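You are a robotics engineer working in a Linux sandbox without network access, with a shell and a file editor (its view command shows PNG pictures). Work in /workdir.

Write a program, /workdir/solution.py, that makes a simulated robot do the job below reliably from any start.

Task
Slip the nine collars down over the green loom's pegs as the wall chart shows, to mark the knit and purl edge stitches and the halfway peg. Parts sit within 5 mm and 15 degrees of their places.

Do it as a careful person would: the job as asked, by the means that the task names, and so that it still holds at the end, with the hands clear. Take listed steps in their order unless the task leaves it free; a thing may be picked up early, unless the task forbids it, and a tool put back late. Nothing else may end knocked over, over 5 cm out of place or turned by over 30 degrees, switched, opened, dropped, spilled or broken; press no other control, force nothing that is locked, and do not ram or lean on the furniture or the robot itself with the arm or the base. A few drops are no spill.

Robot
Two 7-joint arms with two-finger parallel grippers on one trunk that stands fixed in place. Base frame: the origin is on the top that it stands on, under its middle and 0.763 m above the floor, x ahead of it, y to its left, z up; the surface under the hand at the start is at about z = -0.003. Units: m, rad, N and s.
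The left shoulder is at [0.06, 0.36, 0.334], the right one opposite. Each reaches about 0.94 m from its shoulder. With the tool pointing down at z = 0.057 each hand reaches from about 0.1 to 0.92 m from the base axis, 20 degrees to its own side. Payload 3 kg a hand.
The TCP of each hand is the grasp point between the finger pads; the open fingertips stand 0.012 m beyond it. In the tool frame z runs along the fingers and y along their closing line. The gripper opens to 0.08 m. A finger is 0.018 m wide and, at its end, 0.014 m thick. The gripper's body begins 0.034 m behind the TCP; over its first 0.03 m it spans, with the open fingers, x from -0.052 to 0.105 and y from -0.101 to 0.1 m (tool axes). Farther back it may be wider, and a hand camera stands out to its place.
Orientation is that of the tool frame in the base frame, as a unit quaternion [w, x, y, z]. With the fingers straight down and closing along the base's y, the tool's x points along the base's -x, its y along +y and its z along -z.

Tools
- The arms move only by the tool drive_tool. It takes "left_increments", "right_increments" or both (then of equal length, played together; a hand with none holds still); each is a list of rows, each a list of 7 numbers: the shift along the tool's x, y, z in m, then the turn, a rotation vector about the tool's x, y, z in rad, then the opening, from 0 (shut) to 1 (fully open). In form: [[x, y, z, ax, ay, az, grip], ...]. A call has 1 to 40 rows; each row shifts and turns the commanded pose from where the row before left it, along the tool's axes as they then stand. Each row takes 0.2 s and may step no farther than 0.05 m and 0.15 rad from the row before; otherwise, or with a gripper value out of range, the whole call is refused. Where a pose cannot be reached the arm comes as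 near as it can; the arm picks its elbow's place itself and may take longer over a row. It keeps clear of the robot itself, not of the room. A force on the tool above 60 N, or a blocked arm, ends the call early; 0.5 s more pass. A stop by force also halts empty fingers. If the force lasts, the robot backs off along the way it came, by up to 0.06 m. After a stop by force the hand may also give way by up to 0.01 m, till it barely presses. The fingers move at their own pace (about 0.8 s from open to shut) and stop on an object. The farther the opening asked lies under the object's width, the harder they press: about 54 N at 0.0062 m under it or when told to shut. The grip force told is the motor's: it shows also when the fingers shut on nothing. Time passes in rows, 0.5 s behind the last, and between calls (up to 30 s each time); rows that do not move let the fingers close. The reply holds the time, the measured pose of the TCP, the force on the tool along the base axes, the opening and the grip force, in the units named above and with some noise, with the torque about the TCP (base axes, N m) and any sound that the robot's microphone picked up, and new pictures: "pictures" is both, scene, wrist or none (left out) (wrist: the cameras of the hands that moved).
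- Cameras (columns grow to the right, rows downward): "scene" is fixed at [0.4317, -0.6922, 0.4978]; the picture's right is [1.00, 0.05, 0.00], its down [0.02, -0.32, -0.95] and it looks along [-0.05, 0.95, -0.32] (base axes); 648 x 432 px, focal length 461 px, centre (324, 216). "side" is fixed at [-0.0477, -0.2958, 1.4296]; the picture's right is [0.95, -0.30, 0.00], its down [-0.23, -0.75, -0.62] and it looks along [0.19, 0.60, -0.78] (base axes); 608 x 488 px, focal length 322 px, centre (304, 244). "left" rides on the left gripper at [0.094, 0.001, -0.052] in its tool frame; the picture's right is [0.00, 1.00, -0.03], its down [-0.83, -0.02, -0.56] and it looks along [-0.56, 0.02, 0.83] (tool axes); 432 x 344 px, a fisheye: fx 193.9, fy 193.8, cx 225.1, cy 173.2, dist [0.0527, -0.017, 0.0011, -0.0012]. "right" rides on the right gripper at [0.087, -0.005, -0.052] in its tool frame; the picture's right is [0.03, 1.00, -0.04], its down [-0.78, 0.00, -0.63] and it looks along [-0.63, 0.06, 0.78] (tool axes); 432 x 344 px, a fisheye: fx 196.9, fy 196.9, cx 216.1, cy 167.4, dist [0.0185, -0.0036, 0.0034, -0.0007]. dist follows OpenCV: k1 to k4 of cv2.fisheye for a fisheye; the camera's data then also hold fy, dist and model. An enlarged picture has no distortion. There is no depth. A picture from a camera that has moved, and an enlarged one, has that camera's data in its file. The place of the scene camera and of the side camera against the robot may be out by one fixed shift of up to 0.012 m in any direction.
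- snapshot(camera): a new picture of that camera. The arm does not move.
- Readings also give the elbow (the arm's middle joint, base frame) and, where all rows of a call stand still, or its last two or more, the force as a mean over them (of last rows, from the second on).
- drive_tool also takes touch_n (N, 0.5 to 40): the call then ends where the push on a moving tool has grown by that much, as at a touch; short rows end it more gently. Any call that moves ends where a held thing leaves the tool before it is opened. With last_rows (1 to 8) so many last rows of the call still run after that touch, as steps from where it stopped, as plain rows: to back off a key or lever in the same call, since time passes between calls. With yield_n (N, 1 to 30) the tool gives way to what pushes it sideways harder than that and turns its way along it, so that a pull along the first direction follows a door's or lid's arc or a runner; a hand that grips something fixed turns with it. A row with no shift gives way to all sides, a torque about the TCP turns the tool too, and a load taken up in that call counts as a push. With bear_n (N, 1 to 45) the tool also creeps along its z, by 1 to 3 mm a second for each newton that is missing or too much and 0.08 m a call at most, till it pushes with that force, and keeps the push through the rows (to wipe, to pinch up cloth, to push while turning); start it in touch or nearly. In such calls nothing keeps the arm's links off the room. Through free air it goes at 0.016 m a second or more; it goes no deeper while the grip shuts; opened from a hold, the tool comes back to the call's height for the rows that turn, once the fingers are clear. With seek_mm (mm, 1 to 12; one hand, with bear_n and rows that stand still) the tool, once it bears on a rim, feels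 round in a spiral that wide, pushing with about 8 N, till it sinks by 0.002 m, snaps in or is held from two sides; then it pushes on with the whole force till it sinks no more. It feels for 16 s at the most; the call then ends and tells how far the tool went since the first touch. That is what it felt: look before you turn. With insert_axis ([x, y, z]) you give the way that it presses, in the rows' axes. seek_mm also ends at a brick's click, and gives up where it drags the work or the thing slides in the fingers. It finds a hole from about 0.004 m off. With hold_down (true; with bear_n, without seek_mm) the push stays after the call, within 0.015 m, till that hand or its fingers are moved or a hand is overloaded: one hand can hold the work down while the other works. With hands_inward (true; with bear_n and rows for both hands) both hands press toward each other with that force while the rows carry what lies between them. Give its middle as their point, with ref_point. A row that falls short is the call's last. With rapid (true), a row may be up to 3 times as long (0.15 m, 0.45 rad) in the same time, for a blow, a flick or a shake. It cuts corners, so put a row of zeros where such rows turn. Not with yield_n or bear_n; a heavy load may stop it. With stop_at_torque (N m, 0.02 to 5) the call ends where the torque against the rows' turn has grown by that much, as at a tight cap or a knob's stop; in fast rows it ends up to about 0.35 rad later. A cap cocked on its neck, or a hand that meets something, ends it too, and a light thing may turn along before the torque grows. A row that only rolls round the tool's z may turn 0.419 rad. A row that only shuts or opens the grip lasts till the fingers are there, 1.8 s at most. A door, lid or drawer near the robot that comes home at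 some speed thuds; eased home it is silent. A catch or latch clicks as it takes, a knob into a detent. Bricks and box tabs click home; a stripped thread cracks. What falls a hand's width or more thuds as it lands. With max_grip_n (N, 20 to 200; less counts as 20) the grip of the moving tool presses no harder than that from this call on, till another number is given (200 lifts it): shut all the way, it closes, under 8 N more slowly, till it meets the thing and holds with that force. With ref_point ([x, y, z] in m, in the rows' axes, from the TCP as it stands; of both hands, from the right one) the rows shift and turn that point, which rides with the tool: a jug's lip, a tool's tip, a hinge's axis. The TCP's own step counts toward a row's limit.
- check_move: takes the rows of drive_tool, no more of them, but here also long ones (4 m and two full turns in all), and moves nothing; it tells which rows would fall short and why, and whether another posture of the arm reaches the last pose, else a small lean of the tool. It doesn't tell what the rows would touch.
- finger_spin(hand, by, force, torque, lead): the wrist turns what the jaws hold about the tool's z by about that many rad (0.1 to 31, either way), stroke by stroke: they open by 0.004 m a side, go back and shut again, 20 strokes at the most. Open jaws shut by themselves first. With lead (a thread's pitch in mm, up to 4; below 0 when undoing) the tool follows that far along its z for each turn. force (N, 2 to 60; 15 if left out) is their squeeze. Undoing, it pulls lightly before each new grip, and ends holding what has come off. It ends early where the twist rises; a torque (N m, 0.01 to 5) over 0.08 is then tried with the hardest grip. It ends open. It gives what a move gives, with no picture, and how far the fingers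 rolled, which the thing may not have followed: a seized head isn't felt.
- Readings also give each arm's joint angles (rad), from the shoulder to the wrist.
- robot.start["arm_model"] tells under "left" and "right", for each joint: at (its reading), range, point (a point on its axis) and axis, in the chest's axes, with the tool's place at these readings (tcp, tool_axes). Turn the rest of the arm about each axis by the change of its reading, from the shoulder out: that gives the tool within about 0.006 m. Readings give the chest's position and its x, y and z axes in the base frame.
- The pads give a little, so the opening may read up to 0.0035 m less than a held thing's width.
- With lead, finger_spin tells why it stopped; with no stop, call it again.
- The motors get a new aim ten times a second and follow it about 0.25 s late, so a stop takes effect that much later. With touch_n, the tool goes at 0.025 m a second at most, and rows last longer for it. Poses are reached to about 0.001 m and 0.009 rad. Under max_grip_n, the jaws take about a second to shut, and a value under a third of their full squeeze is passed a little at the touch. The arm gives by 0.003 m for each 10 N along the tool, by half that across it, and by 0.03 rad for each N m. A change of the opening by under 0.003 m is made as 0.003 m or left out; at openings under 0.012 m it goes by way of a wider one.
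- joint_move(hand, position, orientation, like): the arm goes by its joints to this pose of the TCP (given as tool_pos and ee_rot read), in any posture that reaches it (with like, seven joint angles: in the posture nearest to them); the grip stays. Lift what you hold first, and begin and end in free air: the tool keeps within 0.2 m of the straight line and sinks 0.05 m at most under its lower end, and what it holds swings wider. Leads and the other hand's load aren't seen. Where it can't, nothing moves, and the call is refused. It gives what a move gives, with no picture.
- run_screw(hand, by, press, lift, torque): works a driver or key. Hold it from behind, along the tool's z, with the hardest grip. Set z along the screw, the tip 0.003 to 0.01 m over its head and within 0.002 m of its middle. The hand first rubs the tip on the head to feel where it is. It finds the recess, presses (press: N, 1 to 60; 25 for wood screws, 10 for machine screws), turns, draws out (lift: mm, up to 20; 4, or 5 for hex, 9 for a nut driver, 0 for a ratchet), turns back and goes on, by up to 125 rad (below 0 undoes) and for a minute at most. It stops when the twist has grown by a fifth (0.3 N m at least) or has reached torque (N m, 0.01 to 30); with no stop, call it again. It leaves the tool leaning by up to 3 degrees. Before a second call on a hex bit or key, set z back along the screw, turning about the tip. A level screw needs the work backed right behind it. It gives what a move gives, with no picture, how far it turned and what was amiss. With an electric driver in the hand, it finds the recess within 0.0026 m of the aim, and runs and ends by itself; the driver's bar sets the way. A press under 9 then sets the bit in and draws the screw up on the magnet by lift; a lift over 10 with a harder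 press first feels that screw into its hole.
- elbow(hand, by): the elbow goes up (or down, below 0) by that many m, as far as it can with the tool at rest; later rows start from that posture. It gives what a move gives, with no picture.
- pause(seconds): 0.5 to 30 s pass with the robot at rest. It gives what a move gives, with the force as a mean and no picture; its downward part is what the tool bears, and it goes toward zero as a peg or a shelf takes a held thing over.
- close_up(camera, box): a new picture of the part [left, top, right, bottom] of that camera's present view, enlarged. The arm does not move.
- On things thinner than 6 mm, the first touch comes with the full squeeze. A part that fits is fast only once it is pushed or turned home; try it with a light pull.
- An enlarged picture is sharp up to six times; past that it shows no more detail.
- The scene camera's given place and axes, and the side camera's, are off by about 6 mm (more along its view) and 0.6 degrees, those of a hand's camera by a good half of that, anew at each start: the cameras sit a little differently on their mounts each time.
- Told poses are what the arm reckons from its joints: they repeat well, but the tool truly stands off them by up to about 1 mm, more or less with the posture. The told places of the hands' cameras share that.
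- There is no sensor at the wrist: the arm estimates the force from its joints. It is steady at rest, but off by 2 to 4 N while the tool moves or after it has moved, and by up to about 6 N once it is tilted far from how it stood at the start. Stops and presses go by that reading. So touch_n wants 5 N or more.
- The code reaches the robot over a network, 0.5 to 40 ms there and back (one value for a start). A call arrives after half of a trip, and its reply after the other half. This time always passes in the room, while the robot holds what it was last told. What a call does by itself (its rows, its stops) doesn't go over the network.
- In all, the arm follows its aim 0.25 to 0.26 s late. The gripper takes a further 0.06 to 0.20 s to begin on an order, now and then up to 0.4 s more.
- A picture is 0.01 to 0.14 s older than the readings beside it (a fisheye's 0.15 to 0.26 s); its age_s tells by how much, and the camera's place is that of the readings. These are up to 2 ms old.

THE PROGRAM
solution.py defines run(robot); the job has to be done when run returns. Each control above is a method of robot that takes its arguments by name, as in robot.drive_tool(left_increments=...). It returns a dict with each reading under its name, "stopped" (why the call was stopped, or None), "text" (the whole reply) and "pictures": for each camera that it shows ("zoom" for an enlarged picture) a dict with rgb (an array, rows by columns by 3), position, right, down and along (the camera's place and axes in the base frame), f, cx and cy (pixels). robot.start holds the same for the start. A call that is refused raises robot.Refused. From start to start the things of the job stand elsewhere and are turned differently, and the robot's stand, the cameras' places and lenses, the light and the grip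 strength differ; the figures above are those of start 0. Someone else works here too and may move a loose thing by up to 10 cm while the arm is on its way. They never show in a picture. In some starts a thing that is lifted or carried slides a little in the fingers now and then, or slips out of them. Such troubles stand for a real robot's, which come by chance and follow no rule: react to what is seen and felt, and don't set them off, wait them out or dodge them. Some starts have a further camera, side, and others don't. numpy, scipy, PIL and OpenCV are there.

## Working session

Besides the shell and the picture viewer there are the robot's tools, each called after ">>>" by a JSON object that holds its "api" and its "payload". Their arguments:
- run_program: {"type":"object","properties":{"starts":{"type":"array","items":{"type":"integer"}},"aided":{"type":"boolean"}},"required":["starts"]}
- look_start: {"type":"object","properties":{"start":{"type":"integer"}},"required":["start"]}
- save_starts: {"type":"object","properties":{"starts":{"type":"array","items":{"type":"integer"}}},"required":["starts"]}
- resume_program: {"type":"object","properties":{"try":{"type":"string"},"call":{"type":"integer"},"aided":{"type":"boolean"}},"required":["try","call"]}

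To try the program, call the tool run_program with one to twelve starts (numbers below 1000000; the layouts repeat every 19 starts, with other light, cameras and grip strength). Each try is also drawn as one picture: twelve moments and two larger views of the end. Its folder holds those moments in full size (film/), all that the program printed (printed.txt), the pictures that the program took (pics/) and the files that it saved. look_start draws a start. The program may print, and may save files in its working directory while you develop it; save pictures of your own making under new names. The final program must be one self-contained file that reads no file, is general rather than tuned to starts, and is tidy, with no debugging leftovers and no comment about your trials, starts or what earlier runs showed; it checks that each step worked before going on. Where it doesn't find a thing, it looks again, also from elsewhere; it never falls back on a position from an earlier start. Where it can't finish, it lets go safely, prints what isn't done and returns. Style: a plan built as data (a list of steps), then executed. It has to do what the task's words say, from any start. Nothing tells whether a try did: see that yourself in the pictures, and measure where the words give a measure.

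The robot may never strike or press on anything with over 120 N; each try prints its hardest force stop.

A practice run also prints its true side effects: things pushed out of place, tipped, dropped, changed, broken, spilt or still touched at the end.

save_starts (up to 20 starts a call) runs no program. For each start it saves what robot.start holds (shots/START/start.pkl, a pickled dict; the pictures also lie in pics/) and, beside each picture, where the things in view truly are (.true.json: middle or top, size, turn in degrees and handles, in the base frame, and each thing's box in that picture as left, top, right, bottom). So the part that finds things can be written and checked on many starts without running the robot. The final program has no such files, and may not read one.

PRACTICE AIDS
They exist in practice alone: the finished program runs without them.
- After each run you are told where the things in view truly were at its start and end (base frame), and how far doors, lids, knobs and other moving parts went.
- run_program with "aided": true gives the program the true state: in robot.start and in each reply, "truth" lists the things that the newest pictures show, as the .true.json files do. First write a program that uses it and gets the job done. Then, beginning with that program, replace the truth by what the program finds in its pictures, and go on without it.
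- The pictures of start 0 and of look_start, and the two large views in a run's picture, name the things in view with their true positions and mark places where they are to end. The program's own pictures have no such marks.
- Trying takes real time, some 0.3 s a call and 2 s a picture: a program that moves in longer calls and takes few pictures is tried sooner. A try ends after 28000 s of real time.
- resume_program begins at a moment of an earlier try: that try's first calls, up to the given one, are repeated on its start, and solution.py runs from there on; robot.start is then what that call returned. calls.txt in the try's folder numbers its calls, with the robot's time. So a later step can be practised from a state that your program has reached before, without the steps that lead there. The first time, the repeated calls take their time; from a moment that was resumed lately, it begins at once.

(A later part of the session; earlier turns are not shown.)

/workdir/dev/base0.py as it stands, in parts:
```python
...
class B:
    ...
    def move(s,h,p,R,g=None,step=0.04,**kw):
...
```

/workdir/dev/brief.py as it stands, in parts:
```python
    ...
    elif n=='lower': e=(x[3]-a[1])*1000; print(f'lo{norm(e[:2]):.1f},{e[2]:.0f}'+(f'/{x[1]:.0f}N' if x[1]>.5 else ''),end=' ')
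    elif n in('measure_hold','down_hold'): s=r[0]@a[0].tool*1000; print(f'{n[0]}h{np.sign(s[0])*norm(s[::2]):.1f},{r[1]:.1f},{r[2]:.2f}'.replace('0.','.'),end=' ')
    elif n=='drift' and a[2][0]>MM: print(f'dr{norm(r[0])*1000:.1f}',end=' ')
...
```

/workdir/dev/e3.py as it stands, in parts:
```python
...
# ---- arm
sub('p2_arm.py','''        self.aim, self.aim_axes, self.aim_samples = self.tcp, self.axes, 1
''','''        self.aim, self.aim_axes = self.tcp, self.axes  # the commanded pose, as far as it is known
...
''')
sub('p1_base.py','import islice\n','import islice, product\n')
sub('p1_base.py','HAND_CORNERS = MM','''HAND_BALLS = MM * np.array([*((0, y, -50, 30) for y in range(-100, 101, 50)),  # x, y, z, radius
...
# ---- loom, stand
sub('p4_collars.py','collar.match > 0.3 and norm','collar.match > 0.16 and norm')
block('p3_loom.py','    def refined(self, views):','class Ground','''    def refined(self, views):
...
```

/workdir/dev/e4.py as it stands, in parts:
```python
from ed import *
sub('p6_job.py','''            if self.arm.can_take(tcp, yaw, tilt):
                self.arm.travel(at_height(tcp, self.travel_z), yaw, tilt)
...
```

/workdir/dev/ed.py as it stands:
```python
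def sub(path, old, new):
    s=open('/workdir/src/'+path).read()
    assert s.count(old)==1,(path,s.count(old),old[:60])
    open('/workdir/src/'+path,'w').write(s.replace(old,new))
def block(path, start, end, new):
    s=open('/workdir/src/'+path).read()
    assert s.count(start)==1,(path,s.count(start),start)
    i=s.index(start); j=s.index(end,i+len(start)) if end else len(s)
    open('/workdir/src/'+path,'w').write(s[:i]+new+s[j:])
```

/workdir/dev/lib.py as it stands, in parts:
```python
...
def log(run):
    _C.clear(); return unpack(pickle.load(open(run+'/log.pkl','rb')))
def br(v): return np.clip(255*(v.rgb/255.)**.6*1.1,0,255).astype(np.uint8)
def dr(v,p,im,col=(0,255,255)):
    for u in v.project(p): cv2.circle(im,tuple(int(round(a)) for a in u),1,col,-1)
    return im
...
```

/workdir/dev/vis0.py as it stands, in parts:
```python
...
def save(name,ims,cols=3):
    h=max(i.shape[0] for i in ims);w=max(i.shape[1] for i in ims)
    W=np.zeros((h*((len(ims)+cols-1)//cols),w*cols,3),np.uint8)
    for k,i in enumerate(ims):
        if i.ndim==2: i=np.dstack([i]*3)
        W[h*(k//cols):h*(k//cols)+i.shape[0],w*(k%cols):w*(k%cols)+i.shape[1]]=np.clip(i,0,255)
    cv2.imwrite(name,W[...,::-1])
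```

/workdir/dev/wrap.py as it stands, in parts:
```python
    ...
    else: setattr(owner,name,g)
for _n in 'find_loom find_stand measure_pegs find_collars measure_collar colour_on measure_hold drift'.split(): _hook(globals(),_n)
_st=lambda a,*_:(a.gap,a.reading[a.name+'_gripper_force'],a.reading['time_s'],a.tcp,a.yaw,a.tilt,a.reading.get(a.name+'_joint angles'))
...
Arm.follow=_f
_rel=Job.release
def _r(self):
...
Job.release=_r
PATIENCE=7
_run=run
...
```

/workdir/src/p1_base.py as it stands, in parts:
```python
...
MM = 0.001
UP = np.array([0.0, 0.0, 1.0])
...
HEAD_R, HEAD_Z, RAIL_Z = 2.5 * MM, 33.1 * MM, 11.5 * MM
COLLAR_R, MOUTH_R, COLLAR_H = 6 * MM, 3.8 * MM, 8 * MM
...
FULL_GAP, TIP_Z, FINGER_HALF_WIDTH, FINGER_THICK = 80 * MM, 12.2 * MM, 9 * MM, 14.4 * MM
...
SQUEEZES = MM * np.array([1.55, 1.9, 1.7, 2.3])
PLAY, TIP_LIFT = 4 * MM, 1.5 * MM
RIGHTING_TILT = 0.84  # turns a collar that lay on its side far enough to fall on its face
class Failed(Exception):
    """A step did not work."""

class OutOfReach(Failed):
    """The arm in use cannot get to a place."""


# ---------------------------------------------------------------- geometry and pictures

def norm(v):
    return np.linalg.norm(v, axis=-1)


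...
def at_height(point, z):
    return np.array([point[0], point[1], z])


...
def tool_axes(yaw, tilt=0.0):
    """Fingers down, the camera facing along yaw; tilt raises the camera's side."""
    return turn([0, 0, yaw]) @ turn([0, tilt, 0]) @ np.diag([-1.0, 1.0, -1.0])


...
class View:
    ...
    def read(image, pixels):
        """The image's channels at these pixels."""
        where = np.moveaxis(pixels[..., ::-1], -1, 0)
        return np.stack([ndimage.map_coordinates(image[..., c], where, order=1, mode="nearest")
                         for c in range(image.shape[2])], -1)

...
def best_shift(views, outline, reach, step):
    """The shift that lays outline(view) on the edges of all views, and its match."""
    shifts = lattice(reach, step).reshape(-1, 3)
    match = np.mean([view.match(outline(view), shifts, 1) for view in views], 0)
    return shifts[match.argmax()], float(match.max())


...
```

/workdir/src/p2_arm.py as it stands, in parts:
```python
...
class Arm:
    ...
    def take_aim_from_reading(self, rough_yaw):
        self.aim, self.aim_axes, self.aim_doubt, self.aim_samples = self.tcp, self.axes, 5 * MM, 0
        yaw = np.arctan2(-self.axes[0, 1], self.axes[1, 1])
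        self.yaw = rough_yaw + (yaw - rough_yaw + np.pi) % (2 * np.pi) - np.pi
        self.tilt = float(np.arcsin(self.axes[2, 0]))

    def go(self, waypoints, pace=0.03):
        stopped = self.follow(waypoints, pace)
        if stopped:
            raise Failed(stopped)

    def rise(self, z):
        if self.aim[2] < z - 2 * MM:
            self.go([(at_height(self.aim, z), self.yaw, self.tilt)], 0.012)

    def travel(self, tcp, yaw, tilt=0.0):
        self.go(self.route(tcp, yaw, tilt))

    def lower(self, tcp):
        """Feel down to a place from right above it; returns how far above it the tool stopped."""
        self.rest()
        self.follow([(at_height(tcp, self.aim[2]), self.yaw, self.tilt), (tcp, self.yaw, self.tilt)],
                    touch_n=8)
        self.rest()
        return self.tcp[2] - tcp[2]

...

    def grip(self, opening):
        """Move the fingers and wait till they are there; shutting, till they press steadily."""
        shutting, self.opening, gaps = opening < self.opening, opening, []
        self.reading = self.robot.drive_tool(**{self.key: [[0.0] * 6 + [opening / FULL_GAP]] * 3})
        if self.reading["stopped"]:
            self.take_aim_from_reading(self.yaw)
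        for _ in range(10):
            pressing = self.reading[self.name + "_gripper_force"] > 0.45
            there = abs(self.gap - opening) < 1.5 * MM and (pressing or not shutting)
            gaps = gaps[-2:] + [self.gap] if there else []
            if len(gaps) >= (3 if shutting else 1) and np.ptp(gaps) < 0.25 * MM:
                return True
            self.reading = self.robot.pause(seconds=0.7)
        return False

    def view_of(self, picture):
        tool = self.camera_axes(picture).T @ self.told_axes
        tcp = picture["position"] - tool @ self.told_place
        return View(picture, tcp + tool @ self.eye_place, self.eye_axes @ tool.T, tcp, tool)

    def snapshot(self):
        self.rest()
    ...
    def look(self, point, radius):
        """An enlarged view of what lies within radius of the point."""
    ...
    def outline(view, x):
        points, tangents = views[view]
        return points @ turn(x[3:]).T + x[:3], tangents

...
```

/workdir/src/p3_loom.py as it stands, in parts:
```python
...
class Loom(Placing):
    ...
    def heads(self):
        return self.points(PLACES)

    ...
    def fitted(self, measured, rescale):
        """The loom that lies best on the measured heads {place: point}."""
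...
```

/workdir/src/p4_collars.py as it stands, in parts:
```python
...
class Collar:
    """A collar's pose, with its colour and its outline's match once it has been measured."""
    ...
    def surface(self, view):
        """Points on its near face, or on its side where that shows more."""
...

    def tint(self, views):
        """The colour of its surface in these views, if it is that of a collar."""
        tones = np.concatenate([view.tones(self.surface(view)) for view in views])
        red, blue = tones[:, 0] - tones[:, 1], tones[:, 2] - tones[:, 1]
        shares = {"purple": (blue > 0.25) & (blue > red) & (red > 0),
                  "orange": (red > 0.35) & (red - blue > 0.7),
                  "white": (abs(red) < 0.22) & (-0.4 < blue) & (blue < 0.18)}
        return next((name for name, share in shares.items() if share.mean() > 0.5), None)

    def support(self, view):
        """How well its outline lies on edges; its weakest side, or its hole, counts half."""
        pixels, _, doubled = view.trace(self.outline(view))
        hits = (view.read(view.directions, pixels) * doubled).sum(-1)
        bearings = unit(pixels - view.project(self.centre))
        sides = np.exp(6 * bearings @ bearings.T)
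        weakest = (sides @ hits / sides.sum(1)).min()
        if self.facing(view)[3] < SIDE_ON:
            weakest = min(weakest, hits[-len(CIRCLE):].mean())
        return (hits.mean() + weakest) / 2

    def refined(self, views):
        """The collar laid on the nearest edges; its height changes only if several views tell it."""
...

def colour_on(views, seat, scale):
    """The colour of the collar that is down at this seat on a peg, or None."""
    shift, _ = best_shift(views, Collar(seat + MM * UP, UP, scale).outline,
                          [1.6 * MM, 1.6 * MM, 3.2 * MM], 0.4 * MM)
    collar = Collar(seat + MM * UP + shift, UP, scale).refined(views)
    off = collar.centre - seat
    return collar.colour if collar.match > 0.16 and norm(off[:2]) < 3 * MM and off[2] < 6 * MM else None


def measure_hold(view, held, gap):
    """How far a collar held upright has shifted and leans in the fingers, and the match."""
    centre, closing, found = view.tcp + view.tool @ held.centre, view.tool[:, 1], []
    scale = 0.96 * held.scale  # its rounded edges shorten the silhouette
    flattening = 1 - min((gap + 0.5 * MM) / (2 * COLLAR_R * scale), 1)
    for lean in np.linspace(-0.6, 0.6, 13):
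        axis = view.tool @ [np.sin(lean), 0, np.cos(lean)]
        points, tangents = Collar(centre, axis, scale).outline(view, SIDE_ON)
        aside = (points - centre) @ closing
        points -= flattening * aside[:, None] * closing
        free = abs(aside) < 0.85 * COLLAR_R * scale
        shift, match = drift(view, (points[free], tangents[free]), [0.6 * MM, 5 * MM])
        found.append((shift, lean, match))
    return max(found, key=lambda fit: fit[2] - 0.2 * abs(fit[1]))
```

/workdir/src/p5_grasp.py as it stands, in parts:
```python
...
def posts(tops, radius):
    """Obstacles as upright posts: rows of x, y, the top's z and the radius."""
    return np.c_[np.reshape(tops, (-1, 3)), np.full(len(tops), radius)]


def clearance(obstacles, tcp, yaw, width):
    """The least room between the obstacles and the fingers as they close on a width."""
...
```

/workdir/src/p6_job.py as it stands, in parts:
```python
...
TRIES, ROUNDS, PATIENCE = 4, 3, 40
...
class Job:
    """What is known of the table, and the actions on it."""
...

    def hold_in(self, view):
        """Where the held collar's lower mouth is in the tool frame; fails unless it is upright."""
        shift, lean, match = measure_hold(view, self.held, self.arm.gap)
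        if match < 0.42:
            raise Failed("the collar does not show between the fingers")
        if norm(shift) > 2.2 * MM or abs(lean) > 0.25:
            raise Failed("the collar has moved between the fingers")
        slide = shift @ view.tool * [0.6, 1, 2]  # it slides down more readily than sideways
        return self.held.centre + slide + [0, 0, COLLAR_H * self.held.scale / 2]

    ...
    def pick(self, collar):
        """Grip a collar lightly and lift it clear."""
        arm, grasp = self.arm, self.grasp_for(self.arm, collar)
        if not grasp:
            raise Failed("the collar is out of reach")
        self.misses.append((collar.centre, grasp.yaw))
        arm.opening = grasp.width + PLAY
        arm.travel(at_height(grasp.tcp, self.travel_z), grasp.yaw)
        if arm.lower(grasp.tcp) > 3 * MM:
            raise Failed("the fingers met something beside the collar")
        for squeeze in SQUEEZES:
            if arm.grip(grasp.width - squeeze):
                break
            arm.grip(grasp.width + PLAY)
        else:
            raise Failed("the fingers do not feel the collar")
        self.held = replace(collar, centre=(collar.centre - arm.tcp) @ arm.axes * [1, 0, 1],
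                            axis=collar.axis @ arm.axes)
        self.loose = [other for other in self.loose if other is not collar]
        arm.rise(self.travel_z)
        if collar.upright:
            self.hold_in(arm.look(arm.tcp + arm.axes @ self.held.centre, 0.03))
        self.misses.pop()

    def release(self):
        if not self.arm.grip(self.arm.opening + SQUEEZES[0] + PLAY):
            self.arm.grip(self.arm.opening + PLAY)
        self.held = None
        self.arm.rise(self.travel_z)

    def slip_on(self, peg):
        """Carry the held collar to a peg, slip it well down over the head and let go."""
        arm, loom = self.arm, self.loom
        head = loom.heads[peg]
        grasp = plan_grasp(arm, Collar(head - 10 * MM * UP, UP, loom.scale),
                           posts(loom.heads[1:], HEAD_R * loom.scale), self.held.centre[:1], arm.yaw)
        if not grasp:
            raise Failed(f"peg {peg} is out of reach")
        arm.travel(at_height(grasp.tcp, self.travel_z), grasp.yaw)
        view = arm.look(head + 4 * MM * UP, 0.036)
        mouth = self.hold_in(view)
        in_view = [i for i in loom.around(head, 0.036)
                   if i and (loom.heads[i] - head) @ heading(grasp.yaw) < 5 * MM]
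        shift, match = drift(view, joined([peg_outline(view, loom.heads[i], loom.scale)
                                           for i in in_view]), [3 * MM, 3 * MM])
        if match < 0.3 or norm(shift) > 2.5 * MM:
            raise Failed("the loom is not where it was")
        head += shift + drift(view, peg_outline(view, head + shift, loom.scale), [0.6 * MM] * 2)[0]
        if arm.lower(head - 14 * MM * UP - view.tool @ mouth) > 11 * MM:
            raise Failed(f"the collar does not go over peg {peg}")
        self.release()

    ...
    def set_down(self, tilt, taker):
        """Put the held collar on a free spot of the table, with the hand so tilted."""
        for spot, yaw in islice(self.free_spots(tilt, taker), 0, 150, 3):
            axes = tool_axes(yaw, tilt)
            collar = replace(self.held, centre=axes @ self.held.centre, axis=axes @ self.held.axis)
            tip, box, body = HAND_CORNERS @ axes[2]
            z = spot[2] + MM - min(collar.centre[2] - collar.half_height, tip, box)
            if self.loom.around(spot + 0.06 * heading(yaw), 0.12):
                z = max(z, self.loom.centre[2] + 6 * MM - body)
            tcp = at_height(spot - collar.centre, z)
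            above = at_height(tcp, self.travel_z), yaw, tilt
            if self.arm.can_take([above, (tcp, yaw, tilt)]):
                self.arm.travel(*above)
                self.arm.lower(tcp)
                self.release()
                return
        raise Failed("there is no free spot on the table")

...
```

View /workdir/v/a.png

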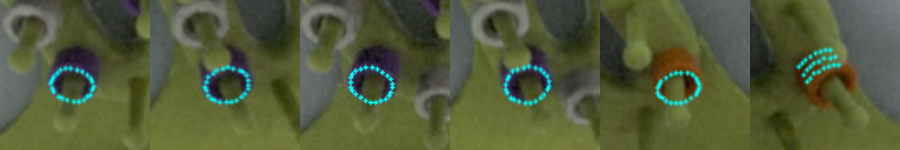

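```bash
cd /workdir && python3 - <<'E'
import sys; sys.path.insert(0,'dev')
from ed import *
block('p4_collars.py','    def tint(self, views):','    def support(','''    def tint(self, views, enough=0.5):
        """The colour of its surface in these views, if enough of it has that of a collar."""
        tones = np.concatenate([view.tones(self.surface(view)) for view in views])
        red, blue = tones[:, 0] - tones[:, 1], tones[:, 2] - tones[:, 1]
        if np.mean((blue > 0.25) & (blue > red) & (red > 0)) > enough:
            return "purple"
        if np.mean((red > 0.35) & (red - blue > 0.7)) > enough:
            return "orange"
        return "white" if np.mean((abs(red) < 0.22) & (abs(blue + 0.11) < 0.29)) > 0.5 else None

''')
block('p4_collars.py','def colour_on(','def measure_hold(','''def colour_on(views, seat, scale):
    """The colour of the collar that is down at this seat on a peg, or None."""
    shift, match = best_shift(views, Collar(seat + MM * UP, UP, scale).outline,
                              [1.6 * MM, 1.6 * MM, 3.2 * MM], 0.4 * MM)
    collar = Collar(seat + MM * UP + shift, UP, scale).refined(views)
    off = collar.centre - seat
    down = match > 0.4 and norm(off[:2]) < 3 * MM and off[2] < 6 * MM
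    return collar.tint(views, enough=0.3) if down else None


''')
s=open('src/p4_collars.py').read().rstrip('\n')+'''


def hangs_on_pad(view, held, gap):
    """Whether a collar that was held upright has gone along with one of the opened fingers."""
    aside = np.array([0, gap / 2 - COLLAR_R * held.scale, 0])
    fits = (measure_hold(view, replace(held, centre=held.centre + side * aside), gap) for side in (1, -1))
    return any(match > 0.5 and norm(shift) < 2.5 * MM for shift, _, match in fits)
'''
open('src/p4_collars.py','w').write(s)

sub('p1_base.py','PLAY, TIP_LIFT = 4 * MM, 1.5 * MM','PLAY, RELEASE_PLAY, TIP_LIFT = 4 * MM, 6 * MM, 1.5 * MM')
sub('p1_base.py','''class OutOfReach(Failed):
    """The arm in use cannot get to a place."""
''','''class OutOfReach(Failed):
    """The arm in use cannot get to a place."""


class Slipped(Failed):
    """The fingers felt their hold give way."""
''')
sub('p2_arm.py','''            raise Failed(stopped)
''','''            raise (Slipped if "left the tool" in stopped else Failed)(stopped)
''')
block('p6_job.py','''        arm.rise(self.travel_z)
        if collar.upright:''','    def slip_on(','''        self.carry(arm.rise, self.travel_z)
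        if collar.upright:
            self.hold_in(self.look_at_hold())
        self.misses.pop()

    def carry(self, move, *target):
        """Make a move with the held collar; where the hold wavers, go on only if it is back."""
        for _ in range(TRIES):
            with suppress(Slipped):
                return move(*target)
            if not self.arm.settles(pressing=True):
                break
        raise Failed("the collar slipped in the fingers")

    def release_on_peg(self):
        """Let go of the collar; if it hangs on a pad, open wider and wipe it off on the rail."""
        arm, width = self.arm, 2 * COLLAR_R * self.held.scale
        arm.grip(width + RELEASE_PLAY)
        if hangs_on_pad(self.look_at_hold(), self.held, arm.gap):
            arm.grip(arm.opening + 3 * MM)
            arm.lower(at_height(arm.aim, self.loom.table_z + RAIL_Z * self.loom.scale + TIP_Z))
        self.held = None
        arm.rise(self.travel_z)

''')
sub('p6_job.py','''        arm.travel(at_height(grasp.tcp, self.travel_z), grasp.yaw)
        view = arm.look(head''','''        self.carry(arm.travel, at_height(grasp.tcp, self.travel_z), grasp.yaw)
        view = arm.look(head''')
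sub('p6_job.py','''peg {peg}")
        self.release()''','''peg {peg}")
        self.release_on_peg()''')
sub('p6_job.py','''                self.arm.travel(*above)
                self.arm.lower(tcp)
                self.release()
''','''                self.carry(self.arm.travel, *above)
                self.arm.lower(tcp)
                self.arm.grip(self.arm.opening + 2 * RELEASE_PLAY)
                self.held = None
                self.arm.rise(self.travel_z)
''')
sub('p6_job.py','''    def hold_in(self, view):''','''    def look_at_hold(self):
        return self.arm.look(self.arm.tcp + self.arm.axes @ self.held.centre, 0.03)

    def hold_in(self, view):''')
block('p2_arm.py','    def grip(self, opening):','    def view_of(','''    def grip(self, opening):
        """Move the fingers; True once they are there and, if they shut, press on something."""
        shutting, self.opening = opening < self.opening, opening
        self.reading = self.robot.drive_tool(**{self.key: [[0.0] * 6 + [opening / FULL_GAP]] * 3})
        if self.reading["stopped"]:
            self.take_aim_from_reading(self.yaw)
        return self.settles(pressing=shutting)

    def settles(self, pressing):
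        """Wait for the fingers to reach their opening and, if asked, to press steadily there."""
        gaps = []
        for _ in range(10):
            felt = self.reading[self.name + "_gripper_force"] > 0.45
            there = abs(self.gap - self.opening) < 1.5 * MM and (felt or not pressing)
            gaps = gaps[-2:] + [self.gap] if there else []
            if len(gaps) >= (3 if pressing else 1) and np.ptp(gaps) < 0.25 * MM:
                return True
            self.reading = self.robot.pause(seconds=0.7)
        return False

''')
s=open('dev/wrap.py').read()
i=s.index('_rel=Job.release'); j=s.index('PATIENCE=7')
s=s[:i]+s[j:]
s=s.replace("colour_on measure_hold drift'","colour_on measure_hold drift hangs_on_pad'")
open('dev/wrap.py','w').write(s)
s=open('dev/brief.py').read()
s=s.replace("    elif n in('measure_hold','down_hold'):","    elif n=='hangs_on_pad': print('HANGS' if r else '',' '.join(f'{norm(e[2][0])*1000:.0f}:{e[2][2]:.1f}' for e in L[i+1:i+3] if e[0]=='measure_hold' and e[2][2]>.35),end=' ')\n    elif n=='measure_hold' and 'hangs_on_pad' not in (L[i-1][0],L[i-2][0]):")
open('dev/brief.py','w').write(s)
E
cat src/p*.py dev/wrap.py > solution.py; python3 -c "import ast;ast.parse(open('solution.py').read())"; grep -n "release" solution.py
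```

```text
1174:    def release_on_peg(self):
1204:        self.release_on_peg()
```

>>> {"api": "run_program", "payload": {"starts": [0,9,1,7]}}

```text
start 0: the program ran to its end; ended at 478 s after 447 calls; force stops 0; side effects: none; picture: runs/028_start0/film.png
truly, at the start (base frame, m): serpentine knitting loom middle [0.339, 0.183, 0.013], turned -81.0 degrees; knit peg collar middle [0.226, 0.078, 0.012], turned 89.0 degrees; purl peg collar middle [0.147, 0.13, 0.0], turned -6.0 degrees; knit peg collar middle [0.222, 0.029, 0.012], turned -7.0 degrees; purl peg collar middle [0.184, 0.086, 0.012], turned 100.0 degrees; knit peg collar middle [0.194, 0.048, 0.012], turned 84.0 degrees; purl peg collar middle [0.229, 0.002, 0.012], turned -58.0 degrees; knit peg collar middle [0.186, -0.049, 0.0], turned -114.0 degrees; purl peg collar middle [0.173, -0.02, 0.0], turned 167.0 degrees; halfway peg collar middle [0.203, -0.013, 0.012], turned 157.0 degrees; bead jar lid middle [0.702, -0.048, 0.086], turned -54.0 degrees; crochet hook middle [0.563, 0.048, -0.001], turned -92.0 degrees; bead jar middle [0.702, -0.048, 0.043], turned -54.0 degrees; crochet hook middle [0.617, 0.095, 0.001], turned -86.0 degrees; notions dish middle [0.706, 0.051, 0.013], turned -81.0 degrees; hook pot middle [0.688, 0.175, 0.041], turned -93.0 degrees
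truly, at the end (base frame, m): serpentine knitting loom middle [0.339, 0.181, 0.013], turned -81.0 degrees; knit peg collar middle [0.299, 0.109, 0.011], turned -145.0 degrees; purl peg collar middle [0.301, 0.093, 0.013], turned 28.0 degrees; knit peg collar middle [0.328, 0.093, 0.011], turned -10.0 degrees; purl peg collar middle [0.308, 0.06, 0.011], turned 152.0 degrees; knit peg collar middle [0.303, 0.076, 0.011], turned 102.0 degrees; purl peg collar middle [0.31, 0.136, 0.011], turned 8.0 degrees; knit peg collar middle [0.323, 0.127, 0.011], turned -20.0 degrees; purl peg collar middle [0.325, 0.11, 0.011], turned 103.0 degrees; halfway peg collar middle [0.38, 0.235, 0.011], turned 111.0 degrees; crochet hook middle [0.563, 0.048, -0.001], turned -92.0 degrees; collar stand middle [0.21, 0.029, 0.007], turned -79.0 degrees; crochet hook middle [0.617, 0.095, 0.001], turned -86.0 degrees; lamp key middle [0.503, -0.142, 0.009], slid to -0.0 (shut 0.0, open 0.001); lamp remote middle [0.502, -0.137, 0.003], turned -83.0 degrees; pencil middle [0.636, 0.236, 0.001], turned 12.0 degrees
truly, parts that move: lamp key slides from 0 (shut) to 1 (open) mm: -0 at the start, -0 to -0 on the way, -0 at the end; spot key slides from 0 (shut) to 1 (open) mm: -0 at the start, -0 to -0 on the way, -0 at the end; reset key slides from 0 (shut) to 1 (open) mm: -0 at the start, -0 to -0 on the way, -0 at the end; count key slides from 0 (shut) to 1 (open) mm: -0 at the start, -0 to -0 on the way, -0 at the end
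Setback (purl collar on peg 2): the fingers do not feel the collar
All nine collars are down on their pegs.

start 9: the program ran to its end; ended at 432 s after 408 calls; force stops 0; side effects: none; picture: runs/028_start9/film.png
truly, at the start (base frame, m): serpentine knitting loom middle [0.335, 0.245, 0.009], turned -81.0 degrees; knit peg collar middle [0.201, 0.142, 0.008], turned -64.0 degrees; purl peg collar middle [0.254, 0.071, 0.008], turned 17.0 degrees; knit peg collar middle [0.232, 0.145, 0.008], turned 128.0 degrees; purl peg collar middle [0.207, 0.054, 0.008], turned 156.0 degrees; knit peg collar middle [0.216, 0.079, 0.008], turned 124.0 degrees; purl peg collar middle [0.247, 0.105, 0.008], turned 112.0 degrees; knit peg collar middle [0.191, 0.198, 0.008], turned 121.0 degrees; purl peg collar middle [0.161, 0.162, -0.003], turned -78.0 degrees; halfway peg collar middle [0.19, 0.115, 0.008], turned 48.0 degrees; lamp key middle [0.472, -0.054, 0.004], slid to -0.0 (shut 0.0, open 0.001); bead jar lid middle [0.719, 0.003, 0.08], turned -82.0 degrees; lamp remote middle [0.475, -0.05, -0.003], turned -132.0 degrees; spot key middle [0.458, -0.07, 0.004], slid to -0.0 (shut 0.0, open 0.001); bead jar middle [0.719, 0.003, 0.037], turned -82.0 degrees; crochet hook middle [0.569, 0.191, -0.006], turned -82.0 degrees
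truly, at the end (base frame, m): serpentine knitting loom middle [0.333, 0.245, 0.009], turned -81.0 degrees; knit peg collar middle [0.294, 0.128, 0.007], turned -48.0 degrees; purl peg collar middle [0.289, 0.147, 0.009], turned 11.0 degrees; knit peg collar middle [0.288, 0.165, 0.007], turned 154.0 degrees; purl peg collar middle [0.298, 0.109, 0.007], turned -120.0 degrees; knit peg collar middle [0.315, 0.184, 0.007], turned 128.0 degrees; purl peg collar middle [0.301, 0.195, 0.007], turned 119.0 degrees; knit peg collar middle [0.32, 0.147, 0.007], turned 133.0 degrees; purl peg collar middle [0.318, 0.166, 0.007], turned 15.0 degrees; halfway peg collar middle [0.38, 0.305, 0.007], turned 76.0 degrees; coil stitch marker middle [0.29, 0.147, 0.004], turned -82.0 degrees; collar stand middle [0.219, 0.125, 0.003], turned -77.0 degrees; lamp remote middle [0.475, -0.05, -0.003], turned -132.0 degrees; crochet hook middle [0.569, 0.191, -0.006], turned -82.0 degrees; crochet hook middle [0.623, 0.176, -0.005], turned -92.0 degrees; bead jar lid middle [0.719, 0.003, 0.08], turned -82.0 degrees
truly, parts that move: lamp key slides from 0 (shut) to 1 (open) mm: -0 at the start, -0 to -0 on the way, -0 at the end; spot key slides from 0 (shut) to 1 (open) mm: -0 at the start, -0 to -0 on the way, -0 at the end
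All nine collars are down on their pegs.

start 1: the program ran to its end; ended at 419 s after 416 calls; force stops 0; side effects: none; picture: runs/028_start1/film.png
truly, at the start (base frame, m): serpentine knitting loom middle [0.416, 0.113, 0.012], turned -93.0 degrees; purl peg collar middle [0.285, -0.005, 0.011], turned 156.0 degrees; purl peg collar middle [0.277, -0.04, 0.011], turned -93.0 degrees; spot key middle [0.546, -0.231, 0.008], slid to -0.0 (shut 0.0, open 0.001); lamp key middle [0.558, -0.213, 0.008], slid to -0.0 (shut 0.0, open 0.001); lamp remote middle [0.56, -0.208, 0.001], turned -122.0 degrees; bead jar lid middle [0.735, -0.178, 0.084], turned -100.0 degrees; leftover yarn middle [0.63, -0.354, 0.013]; bead jar middle [0.735, -0.178, 0.042], turned -100.0 degrees; pattern sheet middle [0.672, 0.271, -0.005], its own corners [[0.589, 0.369, -0.005], [0.608, 0.16, -0.005], [0.755, 0.173, -0.005], [0.737, 0.382, -0.005]], 100% lying open; ring stitch marker middle [0.333, -0.246, -0.004], turned -15.0 degrees; winder spindle middle [0.701, -0.524, 0.075], turned to 0.0 degrees (shut 0.0, open 360.0); crochet hook middle [0.584, 0.027, -0.002], turned -88.0 degrees; knitted swatch middle [0.342, -0.368, 0.0], its own corners [[0.237, -0.275, 0.0], [0.242, -0.461, 0.001], [0.44, -0.456, 0.0], [0.434, -0.269, 0.0]], 100% lying open; pencil middle [0.703, 0.117, -0.001], turned -17.0 degrees; crochet hook middle [0.638, 0.034, -0.001], turned -71.0 degrees
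truly, at the end (base frame, m): serpentine knitting loom middle [0.415, 0.115, 0.012], turned -93.0 degrees; knit peg collar middle [0.36, 0.052, 0.01], turned 41.0 degrees; purl peg collar middle [0.357, 0.036, 0.012], turned 133.0 degrees; knit peg collar middle [0.358, 0.017, 0.01], turned -41.0 degrees; purl peg collar middle [0.386, 0.046, 0.01], turned 109.0 degrees; knit peg collar middle [0.387, 0.065, 0.01], turned -117.0 degrees; purl peg collar middle [0.358, 0.0, 0.01], turned -42.0 degrees; knit peg collar middle [0.384, 0.03, 0.01], turned -86.0 degrees; purl peg collar middle [0.377, 0.077, 0.01], turned 138.0 degrees; halfway peg collar middle [0.47, 0.161, 0.01], turned 113.0 degrees; collar stand middle [0.263, -0.018, 0.006], turned -83.0 degrees; crochet hook middle [0.584, 0.027, -0.002], turned -88.0 degrees; crochet hook middle [0.638, 0.034, -0.001], turned -71.0 degrees; pencil middle [0.703, 0.117, -0.001], turned -17.0 degrees; hook pot middle [0.736, 0.038, 0.04], turned -96.0 degrees; pattern sheet middle [0.672, 0.271, -0.005], its own corners [[0.589, 0.369, -0.005], [0.608, 0.16, -0.005], [0.755, 0.173, -0.005], [0.737, 0.382, -0.005]], 100% lying open
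truly, parts that move: spot key slides from 0 (shut) to 1 (open) mm: -0 at the start, -0 to -0 on the way, -0 at the end; lamp key slides from 0 (shut) to 1 (open) mm: -0 at the start, -0 to -0 on the way, -0 at the end; winder spindle turns from 0 (shut) to 360 (open) degrees: 0 at the start, 0 to 0 on the way, 0 at the end; count key slides from 0 (shut) to 1 (open) mm: -0 at the start, -0 to -0 on the way, -0 at the end; yarn scale tare button slides from 0 (shut) to 2 (open) mm: -0 at the start, -0 to -0 on the way, -0 at the end
Setback (purl collar on peg 137): the collar has moved between the fingers
All nine collars are down on their pegs.

start 7: the program ran to its end; ended at 550 s after 516 calls; force stops 0; side effects: none; picture: runs/028_start7/film.png
truly, at the start (base frame, m): serpentine knitting loom middle [0.352, 0.186, 0.013], turned -87.0 degrees; knit peg collar middle [0.227, 0.13, 0.012], turned -97.0 degrees; purl peg collar middle [0.26, 0.031, 0.012], turned 153.0 degrees; knit peg collar middle [0.242, 0.016, 0.012], turned -95.0 degrees; purl peg collar middle [0.181, 0.125, 0.001], turned 98.0 degrees; knit peg collar middle [0.228, 0.043, 0.012], turned -179.0 degrees; purl peg collar middle [0.182, 0.151, 0.001], turned 32.0 degrees; knit peg collar middle [0.265, 0.091, 0.012], turned 155.0 degrees; purl peg collar middle [0.227, 0.097, 0.012], turned -146.0 degrees; halfway peg collar middle [0.236, 0.071, 0.012], turned -100.0 degrees; bead jar lid middle [0.7, -0.075, 0.086], turned -95.0 degrees; bead jar middle [0.7, -0.075, 0.043], turned -95.0 degrees; notions dish middle [0.704, 0.028, 0.013], turned -118.0 degrees; hook pot middle [0.712, 0.159, 0.046], turned -78.0 degrees; crochet hook middle [0.617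, 0.074, 0.001], turned -91.0 degrees; crochet hook middle [0.583, 0.057, 0.0], turned -86.0 degrees
truly, at the end (base frame, m): serpentine knitting loom middle [0.353, 0.187, 0.013], turned -86.0 degrees; knit peg collar middle [0.332, 0.134, 0.011], turned -129.0 degrees; purl peg collar middle [0.307, 0.102, 0.013], turned -151.0 degrees; knit peg collar middle [0.308, 0.085, 0.011], turned 12.0 degrees; purl peg collar middle [0.333, 0.117, 0.011], turned 178.0 degrees; knit peg collar middle [0.307, 0.119, 0.011], turned -127.0 degrees; purl peg collar middle [0.311, 0.069, 0.011], turned 10.0 degrees; knit peg collar middle [0.334, 0.1, 0.011], turned -82.0 degrees; purl peg collar middle [0.321, 0.145, 0.011], turned -59.0 degrees; halfway peg collar middle [0.4, 0.237, 0.011], turned -61.0 degrees; collar stand middle [0.24, 0.076, 0.008], turned -84.0 degrees; crochet hook middle [0.583, 0.057, 0.0], turned -86.0 degrees; crochet hook middle [0.617, 0.074, 0.001], turned -91.0 degrees; lamp remote middle [0.489, -0.127, 0.003], turned -96.0 degrees; bead jar lid middle [0.7, -0.075, 0.086], turned -95.0 degrees; pencil middle [0.65, 0.247, 0.001], turned 0.0 degrees
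truly, parts that move: lamp key slides from 0 (shut) to 1 (open) mm: -0 at the start, -0 to -0 on the way, -0 at the end; spot key slides from 0 (shut) to 1 (open) mm: -0 at the start, -0 to -0 on the way, -0 at the end; reset key slides from 0 (shut) to 1 (open) mm: -0 at the start, -0 to -0 on the way, -0 at the end; count key slides from 0 (shut) to 1 (open) mm: -0 at the start, -0 to -0 on the way, -0 at the end
Setback (knit collar on peg 1): the loom's pegs are not where they were expected
Setback (purl collar on peg 137): the collar does not go over peg 137
Setback (halfway collar on peg 69): the collar does not go over peg 69
All nine collars are down on their pegs.
```

```bash
cd /workdir && python3 dev/brief.py runs/028*
```

```text
== runs/028_start0
0 survey 
23 p mer2.6 lo0.7,0 g9.8:10.3/3 mh.3,.0,.94 >1 mh.0,.0,.91 dr0.7 lo0.4,-0/8N  2:0.4 
56 w mer4.0 [F] lo0.5,-0 g9.8:10.0/0! g9.5:10.0/0! g9.7:10.0/0! g9.1:10.0/0! 
67 survey 
93 w mer4.0 lo0.6,0 g9.8:10.3/3 mh-.4,.0,.92 >2 mh-.5,.0,.81 dr0.3 lo0.4,-1/8N  5:0.4 3:0.4 
121 p mer2.6 lo0.5,-0 g9.8:9.7/3 mh-.0,.0,.89 >3 mh-.0,.0,.97 dr0.4 lo0.4,0/7N  2:0.4 
153 w mer4.0 lo0.1,-0 g9.8:9.7/3 mh-.1,.0,.97 >4 mh.0,.0,.95 dr0.4 lo0.4,0/7N  0:0.4 
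180 p mer2.5 lo0.2,0 g9.8:9.7/5 mh-.4,.0,.95 >134 mh-.5,.1,.93 dr0.1 lo0.4,0/11N  3:0.4 
211 w mer3.4 lo0.4,0 g9.8:9.7/3 mh-.6,.0,.93 >135 mh-.5,.0,.87 dr0.6 lo0.3,0/3N  3:0.4 2:0.4 
237 p mer1.4 lo0.4,-1 g9.8:9.7/3 mh-.1,.0,.99 >136 mh-.1,.1,.96 dr0.3 lo0.3,1/9N  2:0.4 
267 w mer2.4 lo0.5,0 g9.8:10.0/3 mh-.3,.0,.89 >137 mh-.1,.0,.93 dr1.0 lo0.2,0/8N   
295 o mer2.5 lo0.1,-0 g9.8:10.3/2 mh-.6,.0,.84 >69 mh-.5,.1,.96 dr0.6 lo0.1,0/6N  3:0.5 loom1.5 
== runs/028_start1
0 survey 
23 p mer3.9 lo0.3,-0 g10.2:10.6/2 mh-.1,.0,.93 >1 mh-.1,.0,.94 dr1.0 lo0.4,-0/7N   
55 w mer4.0 lo0.2,-0 g10.2:9.9/4 mh.2,.0,.98 >2 mh.2,.0,.82 dr0.8 lo0.3,-1/8N  5:0.4 
83 p mer2.7 lo0.2,-0 g10.2:10.2/5 mh-.4,.0,.95 >3 mh-.4,.1,.93 dr1.1 lo0.3,0/8N   
114 w mer2.8 lo0.3,0 g10.2:9.9/4 mh-.1,.0,.95 >4 mh-.0,.0,.95 dr0.6 lo0.6,0/8N   
141 p mer1.6 lo0.4,-0 g10.2:9.9/4 mh-.1,.0,.99 >134 mh-.1,.0,.96 dr0.4 lo0.5,0/8N   
171 w mer1.6 lo0.3,0 g10.2:10.2/6 mh.2,.0,.88 >135 mh-.0,.0,.88 dr1.1 lo0.6,0/10N  3:0.4 
197 p mer1.2 lo0.2,0 g10.2:10.6/3 mh.3,.0,.90 >136 mh.3,.0,.99 dr0.6 lo0.2,-0/4N   
226 w mer3.9 [F] lo0.6,-0 g10.2:9.9/4 mh-3.4,.0,.98 DOWN0.0 lo0.1,0/3N 
234 survey 
260 w mer4.0 lo0.2,-0 g10.2:10.2/3 mh-.1,.0,.97 >137 mh-.1,.0,.87 dr0.4 lo0.5,0/3N  1:0.4 
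288 o mer4.0 lo0.4,-0 g10.2:10.6/2 mh-.4,.0,.97 >69 mh-.4,.0,.89 dr0.5 lo0.5,-0/4N HANGS 2:0.6 lo0.1,1 STOP  the force on the tool c 
== runs/028_start7
0 survey [F] 
5 survey 
28 p mer4.0 lo0.2,-0 g9.9:10.4/3 mh.5,.0,.92 >1 mh.5,.1,.99 dr0.7 lo0.5,0/4N  5:0.5 
58 w mer4.0 lo0.1,-0 g9.9:9.6/4 mh.3,.0,.79 >2 mh.4,-.1,.84 dr0.6 lo0.3,0/11N  3:0.4 
86 p mer3.1 lo0.2,0 g9.9:9.9/2 mh-.4,.1,.92 >3 mh-.1,.0,.95 dr0.0 lo0.6,-0/4N   
115 w mer3.9 lo0.5,-0 g9.9:9.9/2 mh.5,.0,.94 >4 mh.5,.0,.64 dr0.2 lo0.3,0/6N  5:0.5 1:0.5 
142 p mer3.0 lo0.6,0 g9.9:9.3/2 mh.5,.1,.92 >134 mh.4,.0,.96 dr0.4 lo0.4,1/7N  5:0.4 4:0.5 
170 w mer3.9 lo0.1,1 g9.9:9.9/2 mh1.1,.0,.86 >135 mh1.2,.1,.92 dr0.0 lo0.3,-0/8N  1:0.4 1:0.4 
196 p mer1.7 lo0.4,-0 g9.9:9.6/2 mh.5,.0,.97 >136 mh.7,.0,.92 dr0.7 lo0.4,-0/6N  1:0.4 
223 w mer2.7 lo0.5,-0 g9.9:9.6/3 mh.5,.0,.84 >137 [F] mh.8,.0,.77 dr0.4 lo0.3,14/3N STOP  the force on the tool c DOWN0.0 lo0.1,1/4N 
237 survey 
260 w mer4.0 lo0.8,0 g9.9:9.6/2 mh.0,.0,.85 >137 mh-.1,.0,.78 dr0.5 lo0.6,-0/6N   
288 o mer2.3 lo0.2,-0 g9.9:9.6/5 mh.8,.0,.80 >69 [F] mh.7,.1,.94 dr0.7 lo0.6,13/10N STOP  the force on the tool c DOWN0.0 lo0.2,0/10N 
302 survey 
316 o mer4.0 lo0.3,0 g9.9:9.6/2 mh.0,.0,.96 >69 mh.2,.0,.96 dr0.6 lo0.2,0/2N   loom1.7 
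== runs/028_start9
0 survey 
23 p mer4.0 lo0.7,0 g11.2:11.4/27 STOP  the held thing left the mh-.1,.0,.98 >1 mh-.1,.0,.98 dr0.6 lo0.4,-0/27N  5:0.4 1:0.4 
55 w mer3.2 lo0.3,-0 g11.2:11.8/2 mh.5,.0,.98 >2 mh.5,.1,.91 dr0.2 lo0.1,0/3N   
83 p mer3.9 lo0.1,0 g11.2:11.5/2 mh-.3,.0,.92 >3 mh-.3,.1,.92 dr0.2 lo0.6,1/4N HANGS 1:0.5 lo0.2,0 
115 w mer2.1 lo0.9,0 g11.2:11.7/2 mh-.1,.0,.92 >4 mh-.1,.0,.82 dr0.4 lo0.3,-0/6N   
142 p mer3.9 lo0.4,0 g11.2:11.7/2 mh-.3,.0,.95 >134 mh-.3,.1,.93 dr0.6 lo0.2,0/6N   
171 wL mer3.8 lo0.1,-0 g11.2:11.5/2 DOWN0.84 lo0.2,0/2N 
186 w mer4.0 lo0.3,-1 g11.2:11.2/2 mh-.3,.0,.95 >135 mh-.1,.1,.91 dr0.5 lo0.7,-0/3N  2:0.5 
212 p mer3.2 lo0.4,0 g11.2:11.5/2 mh.2,.0,.93 >136 mh.4,.0,.92 dr0.1 lo0.3,-0/4N  1:0.4 (none239) (none243) 
248 w mer-1.4 lo0.3,0 g11.2:11.8/3 mh.5,.0,.92 >137 mh.4,.0,.97 dr0.3 lo0.3,-0/3N   loom1.6 
276 o mer3.9 lo0.5,-0 g11.2:11.7/2 mh-.3,.0,.94 >69 mh-.4,.0,.99 dr0.6 lo0.5,0/2N  5:0.4 loom2.4 
```

```bash
cd /workdir && python3 dev/show.py runs/028_start0 50 57; python3 dev/show.py runs/028_start0 86 95 | grep close; python3 dev/show.py runs/028_start7 0 5;  python3 dev/show.py runs/028_start7 219 233; python3 dev/show.py runs/028_start7 283 298; python3 - <<'E'
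import sys; sys.path.insert(0,'dev')
from lib import *
ims=[]
for run,ids in (('runs/028_start1',None),('runs/028_start9',None)):
    L=log(run)
    for i,(n,a,r,x) in enumerate(L):
        if n=='hangs_on_pad' and r: ims.append(br(a[0])); print(run,i)
L=log('runs/028_start7')
for i in (227,229,292,294):
    n,a,r,x=L[i]; print(n)
    v,h,gap=a; c=Collar(v.tcp+v.tool@h.centre+r[0],v.tool@[np.sin(r[1]),0,np.cos(r[1])],h.scale)
    ims.append(dr(v,c.outline(v)[0][::3],br(v)))
save('v/a.png',[cv2.resize(i[40:-40,40:-40],(352,352)) for i in ims],3)
E
```

```text
54 close w[147.1 129.3   0.5] t2 m0.68 [ 0.59 -0.65 -0.44]
56 pick FAILED the fingers do not feel the collar
0 survey FAILED the loom's pegs are not where they were expected
1 park ['left']
3 pegs missing [67] [ 1.17  3.78 -2.33] 
4 pegs missing [132, 137, 0, 3, 4] [-0.28  0.01 -2.6 ] 
5 survey []
221 close w[227.4  98.1  12.9] t2 m0.65 [ 0.06  0.7  -0.61]
223 pick merit 2.7
225   lower [-0.55 -0.01 -0.27] (0.0145, 0.1, 306.6) 2.27 0.0
226   grip 9.9 (0.0096, 3.4, 310.3) True
227   sure_hold [ 0.39 -0.01  0.31] 0.0 0.84
228 slip_on FAILED the collar does not go over peg 137
229   sure_hold [ 0.62 -0.02  0.5 ] 0.0 0.77
230   drift [-0.24 -0.19 -0.19] 0.7
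231   drift [ 0.47 -0.01  0.37] 0.86
232   lower [ 0.1  -0.24 13.83] (0.0096, 3.1, 318.0) 2.49 0.0
233 STOP right [0.32 0.14 0.03] (np.float64(2.4932654442989497), 0.0) [0.32 0.14 0.04] stopped in row 2 (right hand): the force on the tool changed by as much as was asked; the  ['right_joint angles: [0.094, 0.984, 1.007, 2.035, -1.171, 0.869, -0.688]']
284 close o[236.3  70.8  12.6] t3 m0.80 [-0.1   0.11  0.64]
286 pegs missing [] [ 0.73  0.06 -0.51] -
288 pick merit 2.3
290   lower [ 0.15 -0.14 -0.11] (0.0145, 0.1, 429.8) -0.17 0.0
291   grip 9.9 (0.0096, 4.8, 433.5) True
292   sure_hold [0.63 0.08 0.5 ] 0.0 0.8
293 slip_on FAILED the collar does not go over peg 69
294   sure_hold [ 0.54 -0.22  0.43] 0.1 0.94
295   drift [-0.55  0.12 -0.43] 0.67
296   drift [0.47 0.29 0.38] 0.88
297   lower [-0.17  0.55 12.94] (0.0107, 10.2, 442.5) 0.9 -0.0
298 STOP right [0.4  0.24 0.03] (np.float64(0.901415792603911), 0.0) [0.4  0.24 0.04] stopped in row 2 (right hand): the force on the tool changed by as much as was asked; the  ['right_joint angles: [0.499, 0.991, 0.668, 1.567, -0.759, 0.857, 0.564]']
runs/028_start1 299
runs/028_start9 94
measure_hold
measure_hold
measure_hold
measure_hold
```

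View /workdir/v/a.png

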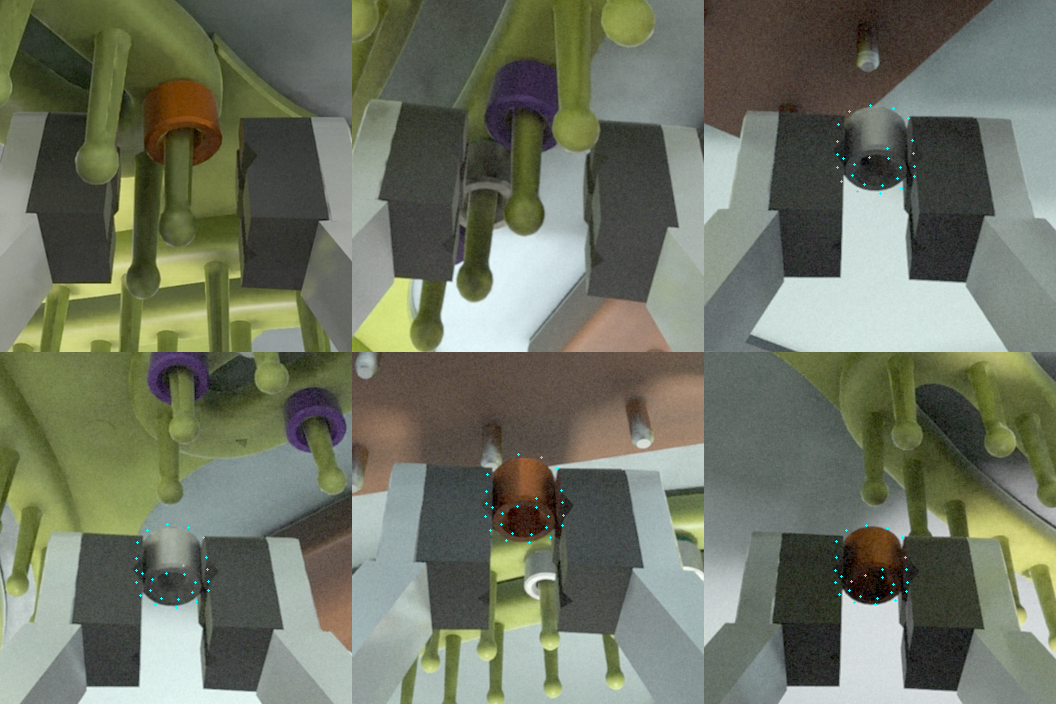

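```bash
cd /workdir && cat > dev/s6.py <<'E'
from lib import *
for run in sys.argv[1:]:
  L=log(run); print(run)
  for i,(n,a,r,x) in enumerate(L):
    if n=='measure_pegs' and len(r)>7: loom=a[1].fitted(r,False)
    if n=='slip_on':
        peg=a[1]; h=next(e for e in L[i:] if e[0]=='measure_hold'); lo=next((e for e in L[i:i+6] if e[0]=='lower'),None)
        if not lo: continue
        tcp=lo[3][3]; yaw=lo[3][4]
        ob=posts([hd for j,hd in enumerate(loom.heads) if j and j!=peg],HEAD_R*loom.scale)
        print(' ',peg,'F' if r else ' ','held',h[1][1].centre*1000,'clear %.1f'%(1000*clearance(ob,tcp,yaw,2*COLLAR_R*loom.scale)),'peg in tool',((loom.heads[peg]-tcp)@tool_axes(yaw))*1000,'gap',h[1][2],lo[3][0],'sc %.3f'%loom.scale)
E
python3 dev/s6.py runs/028_start7 runs/028_start0
```

```text
runs/028_start7
  1   held [0.16 0.   9.52] clear 3.6 peg in tool [ 0.44 -0.45 -0.16] gap 0.0104 0.0104 sc 0.954
  2   held [-0.08  0.    9.67] clear 3.4 peg in tool [-0.42 -0.2   0.28] gap 0.0096 0.011 sc 0.954
  3   held [-0.04  0.    9.83] clear 4.0 peg in tool [-0.11 -0.85 -0.49] gap 0.0099 0.0101 sc 0.954
  4   held [-0.26 -0.    9.48] clear 4.0 peg in tool [-0.07 -0.65  0.02] gap 0.0099 0.0104 sc 0.954
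  134   held [-0.46 -0.   10.01] clear 3.6 peg in tool [-0.46  0.31  0.84] gap 0.0093 0.0101 sc 0.954
  135   held [-0.17  0.   10.16] clear 3.2 peg in tool [-0.08 -0.01  1.18] gap 0.0099 0.0107 sc 0.954
  136   held [-0.21 -0.    9.55] clear 3.3 peg in tool [0.08 1.08 0.2 ] gap 0.0096 0.0104 sc 0.954
  137 F held [ 0.34 -0.    9.43] clear 4.0 peg in tool [ 0.25  0.1  13.89] gap 0.0096 0.0096 sc 0.954
  137   held [-0.1   0.   10.12] clear 3.6 peg in tool [ 0.81 -0.55  0.1 ] gap 0.0096 0.0104 sc 0.953
  69 F held [0.15 0.   9.69] clear 1.3 peg in tool [ 0.84 -1.1  13.36] gap 0.0096 0.0107 sc 0.953
  69   held [ 0.31 -0.    9.76] clear 2.1 peg in tool [-0.33 -0.42 -0.48] gap 0.0096 0.0096 sc 0.955
runs/028_start0
  1   held [0.34 0.   9.8 ] clear 3.2 peg in tool [ 0.46  0.53 -0.8 ] gap 0.0103 0.0111 sc 0.946
  2   held [ 0.68 -0.   10.02] clear 2.7 peg in tool [ 0.02  0.18 -1.59] gap 0.0103 0.0111 sc 0.946
  3   held [-0.39 -0.    9.48] clear 3.8 peg in tool [-0.36 -0.61 -0.79] gap 0.0097 0.0105 sc 0.946
  4   held [-0.09  0.    9.29] clear 3.8 peg in tool [-0.16 -0.48 -0.73] gap 0.0097 0.0105 sc 0.946
  134   held [-0.05  0.    9.65] clear 3.5 peg in tool [-0.43 -0.42 -1.24] gap 0.0097 0.0111 sc 0.946
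  135   held [-0.12  0.   10.  ] clear 2.7 peg in tool [-0.74  0.18 -0.44] gap 0.0097 0.0097 sc 0.946
  136   held [-4.63 -0.    9.17] clear 2.2 peg in tool [-5.23 -0.03 -0.72] gap 0.0097 0.0108 sc 0.946
  137   held [-0.33 -0.    9.96] clear 4.0 peg in tool [-0.47  0.28 -0.37] gap 0.01 0.0111 sc 0.946
  69   held [ 0.04 -0.    9.28] clear 1.7 peg in tool [-0.83  0.02 -1.69] gap 0.0103 0.0111 sc 0.946
```

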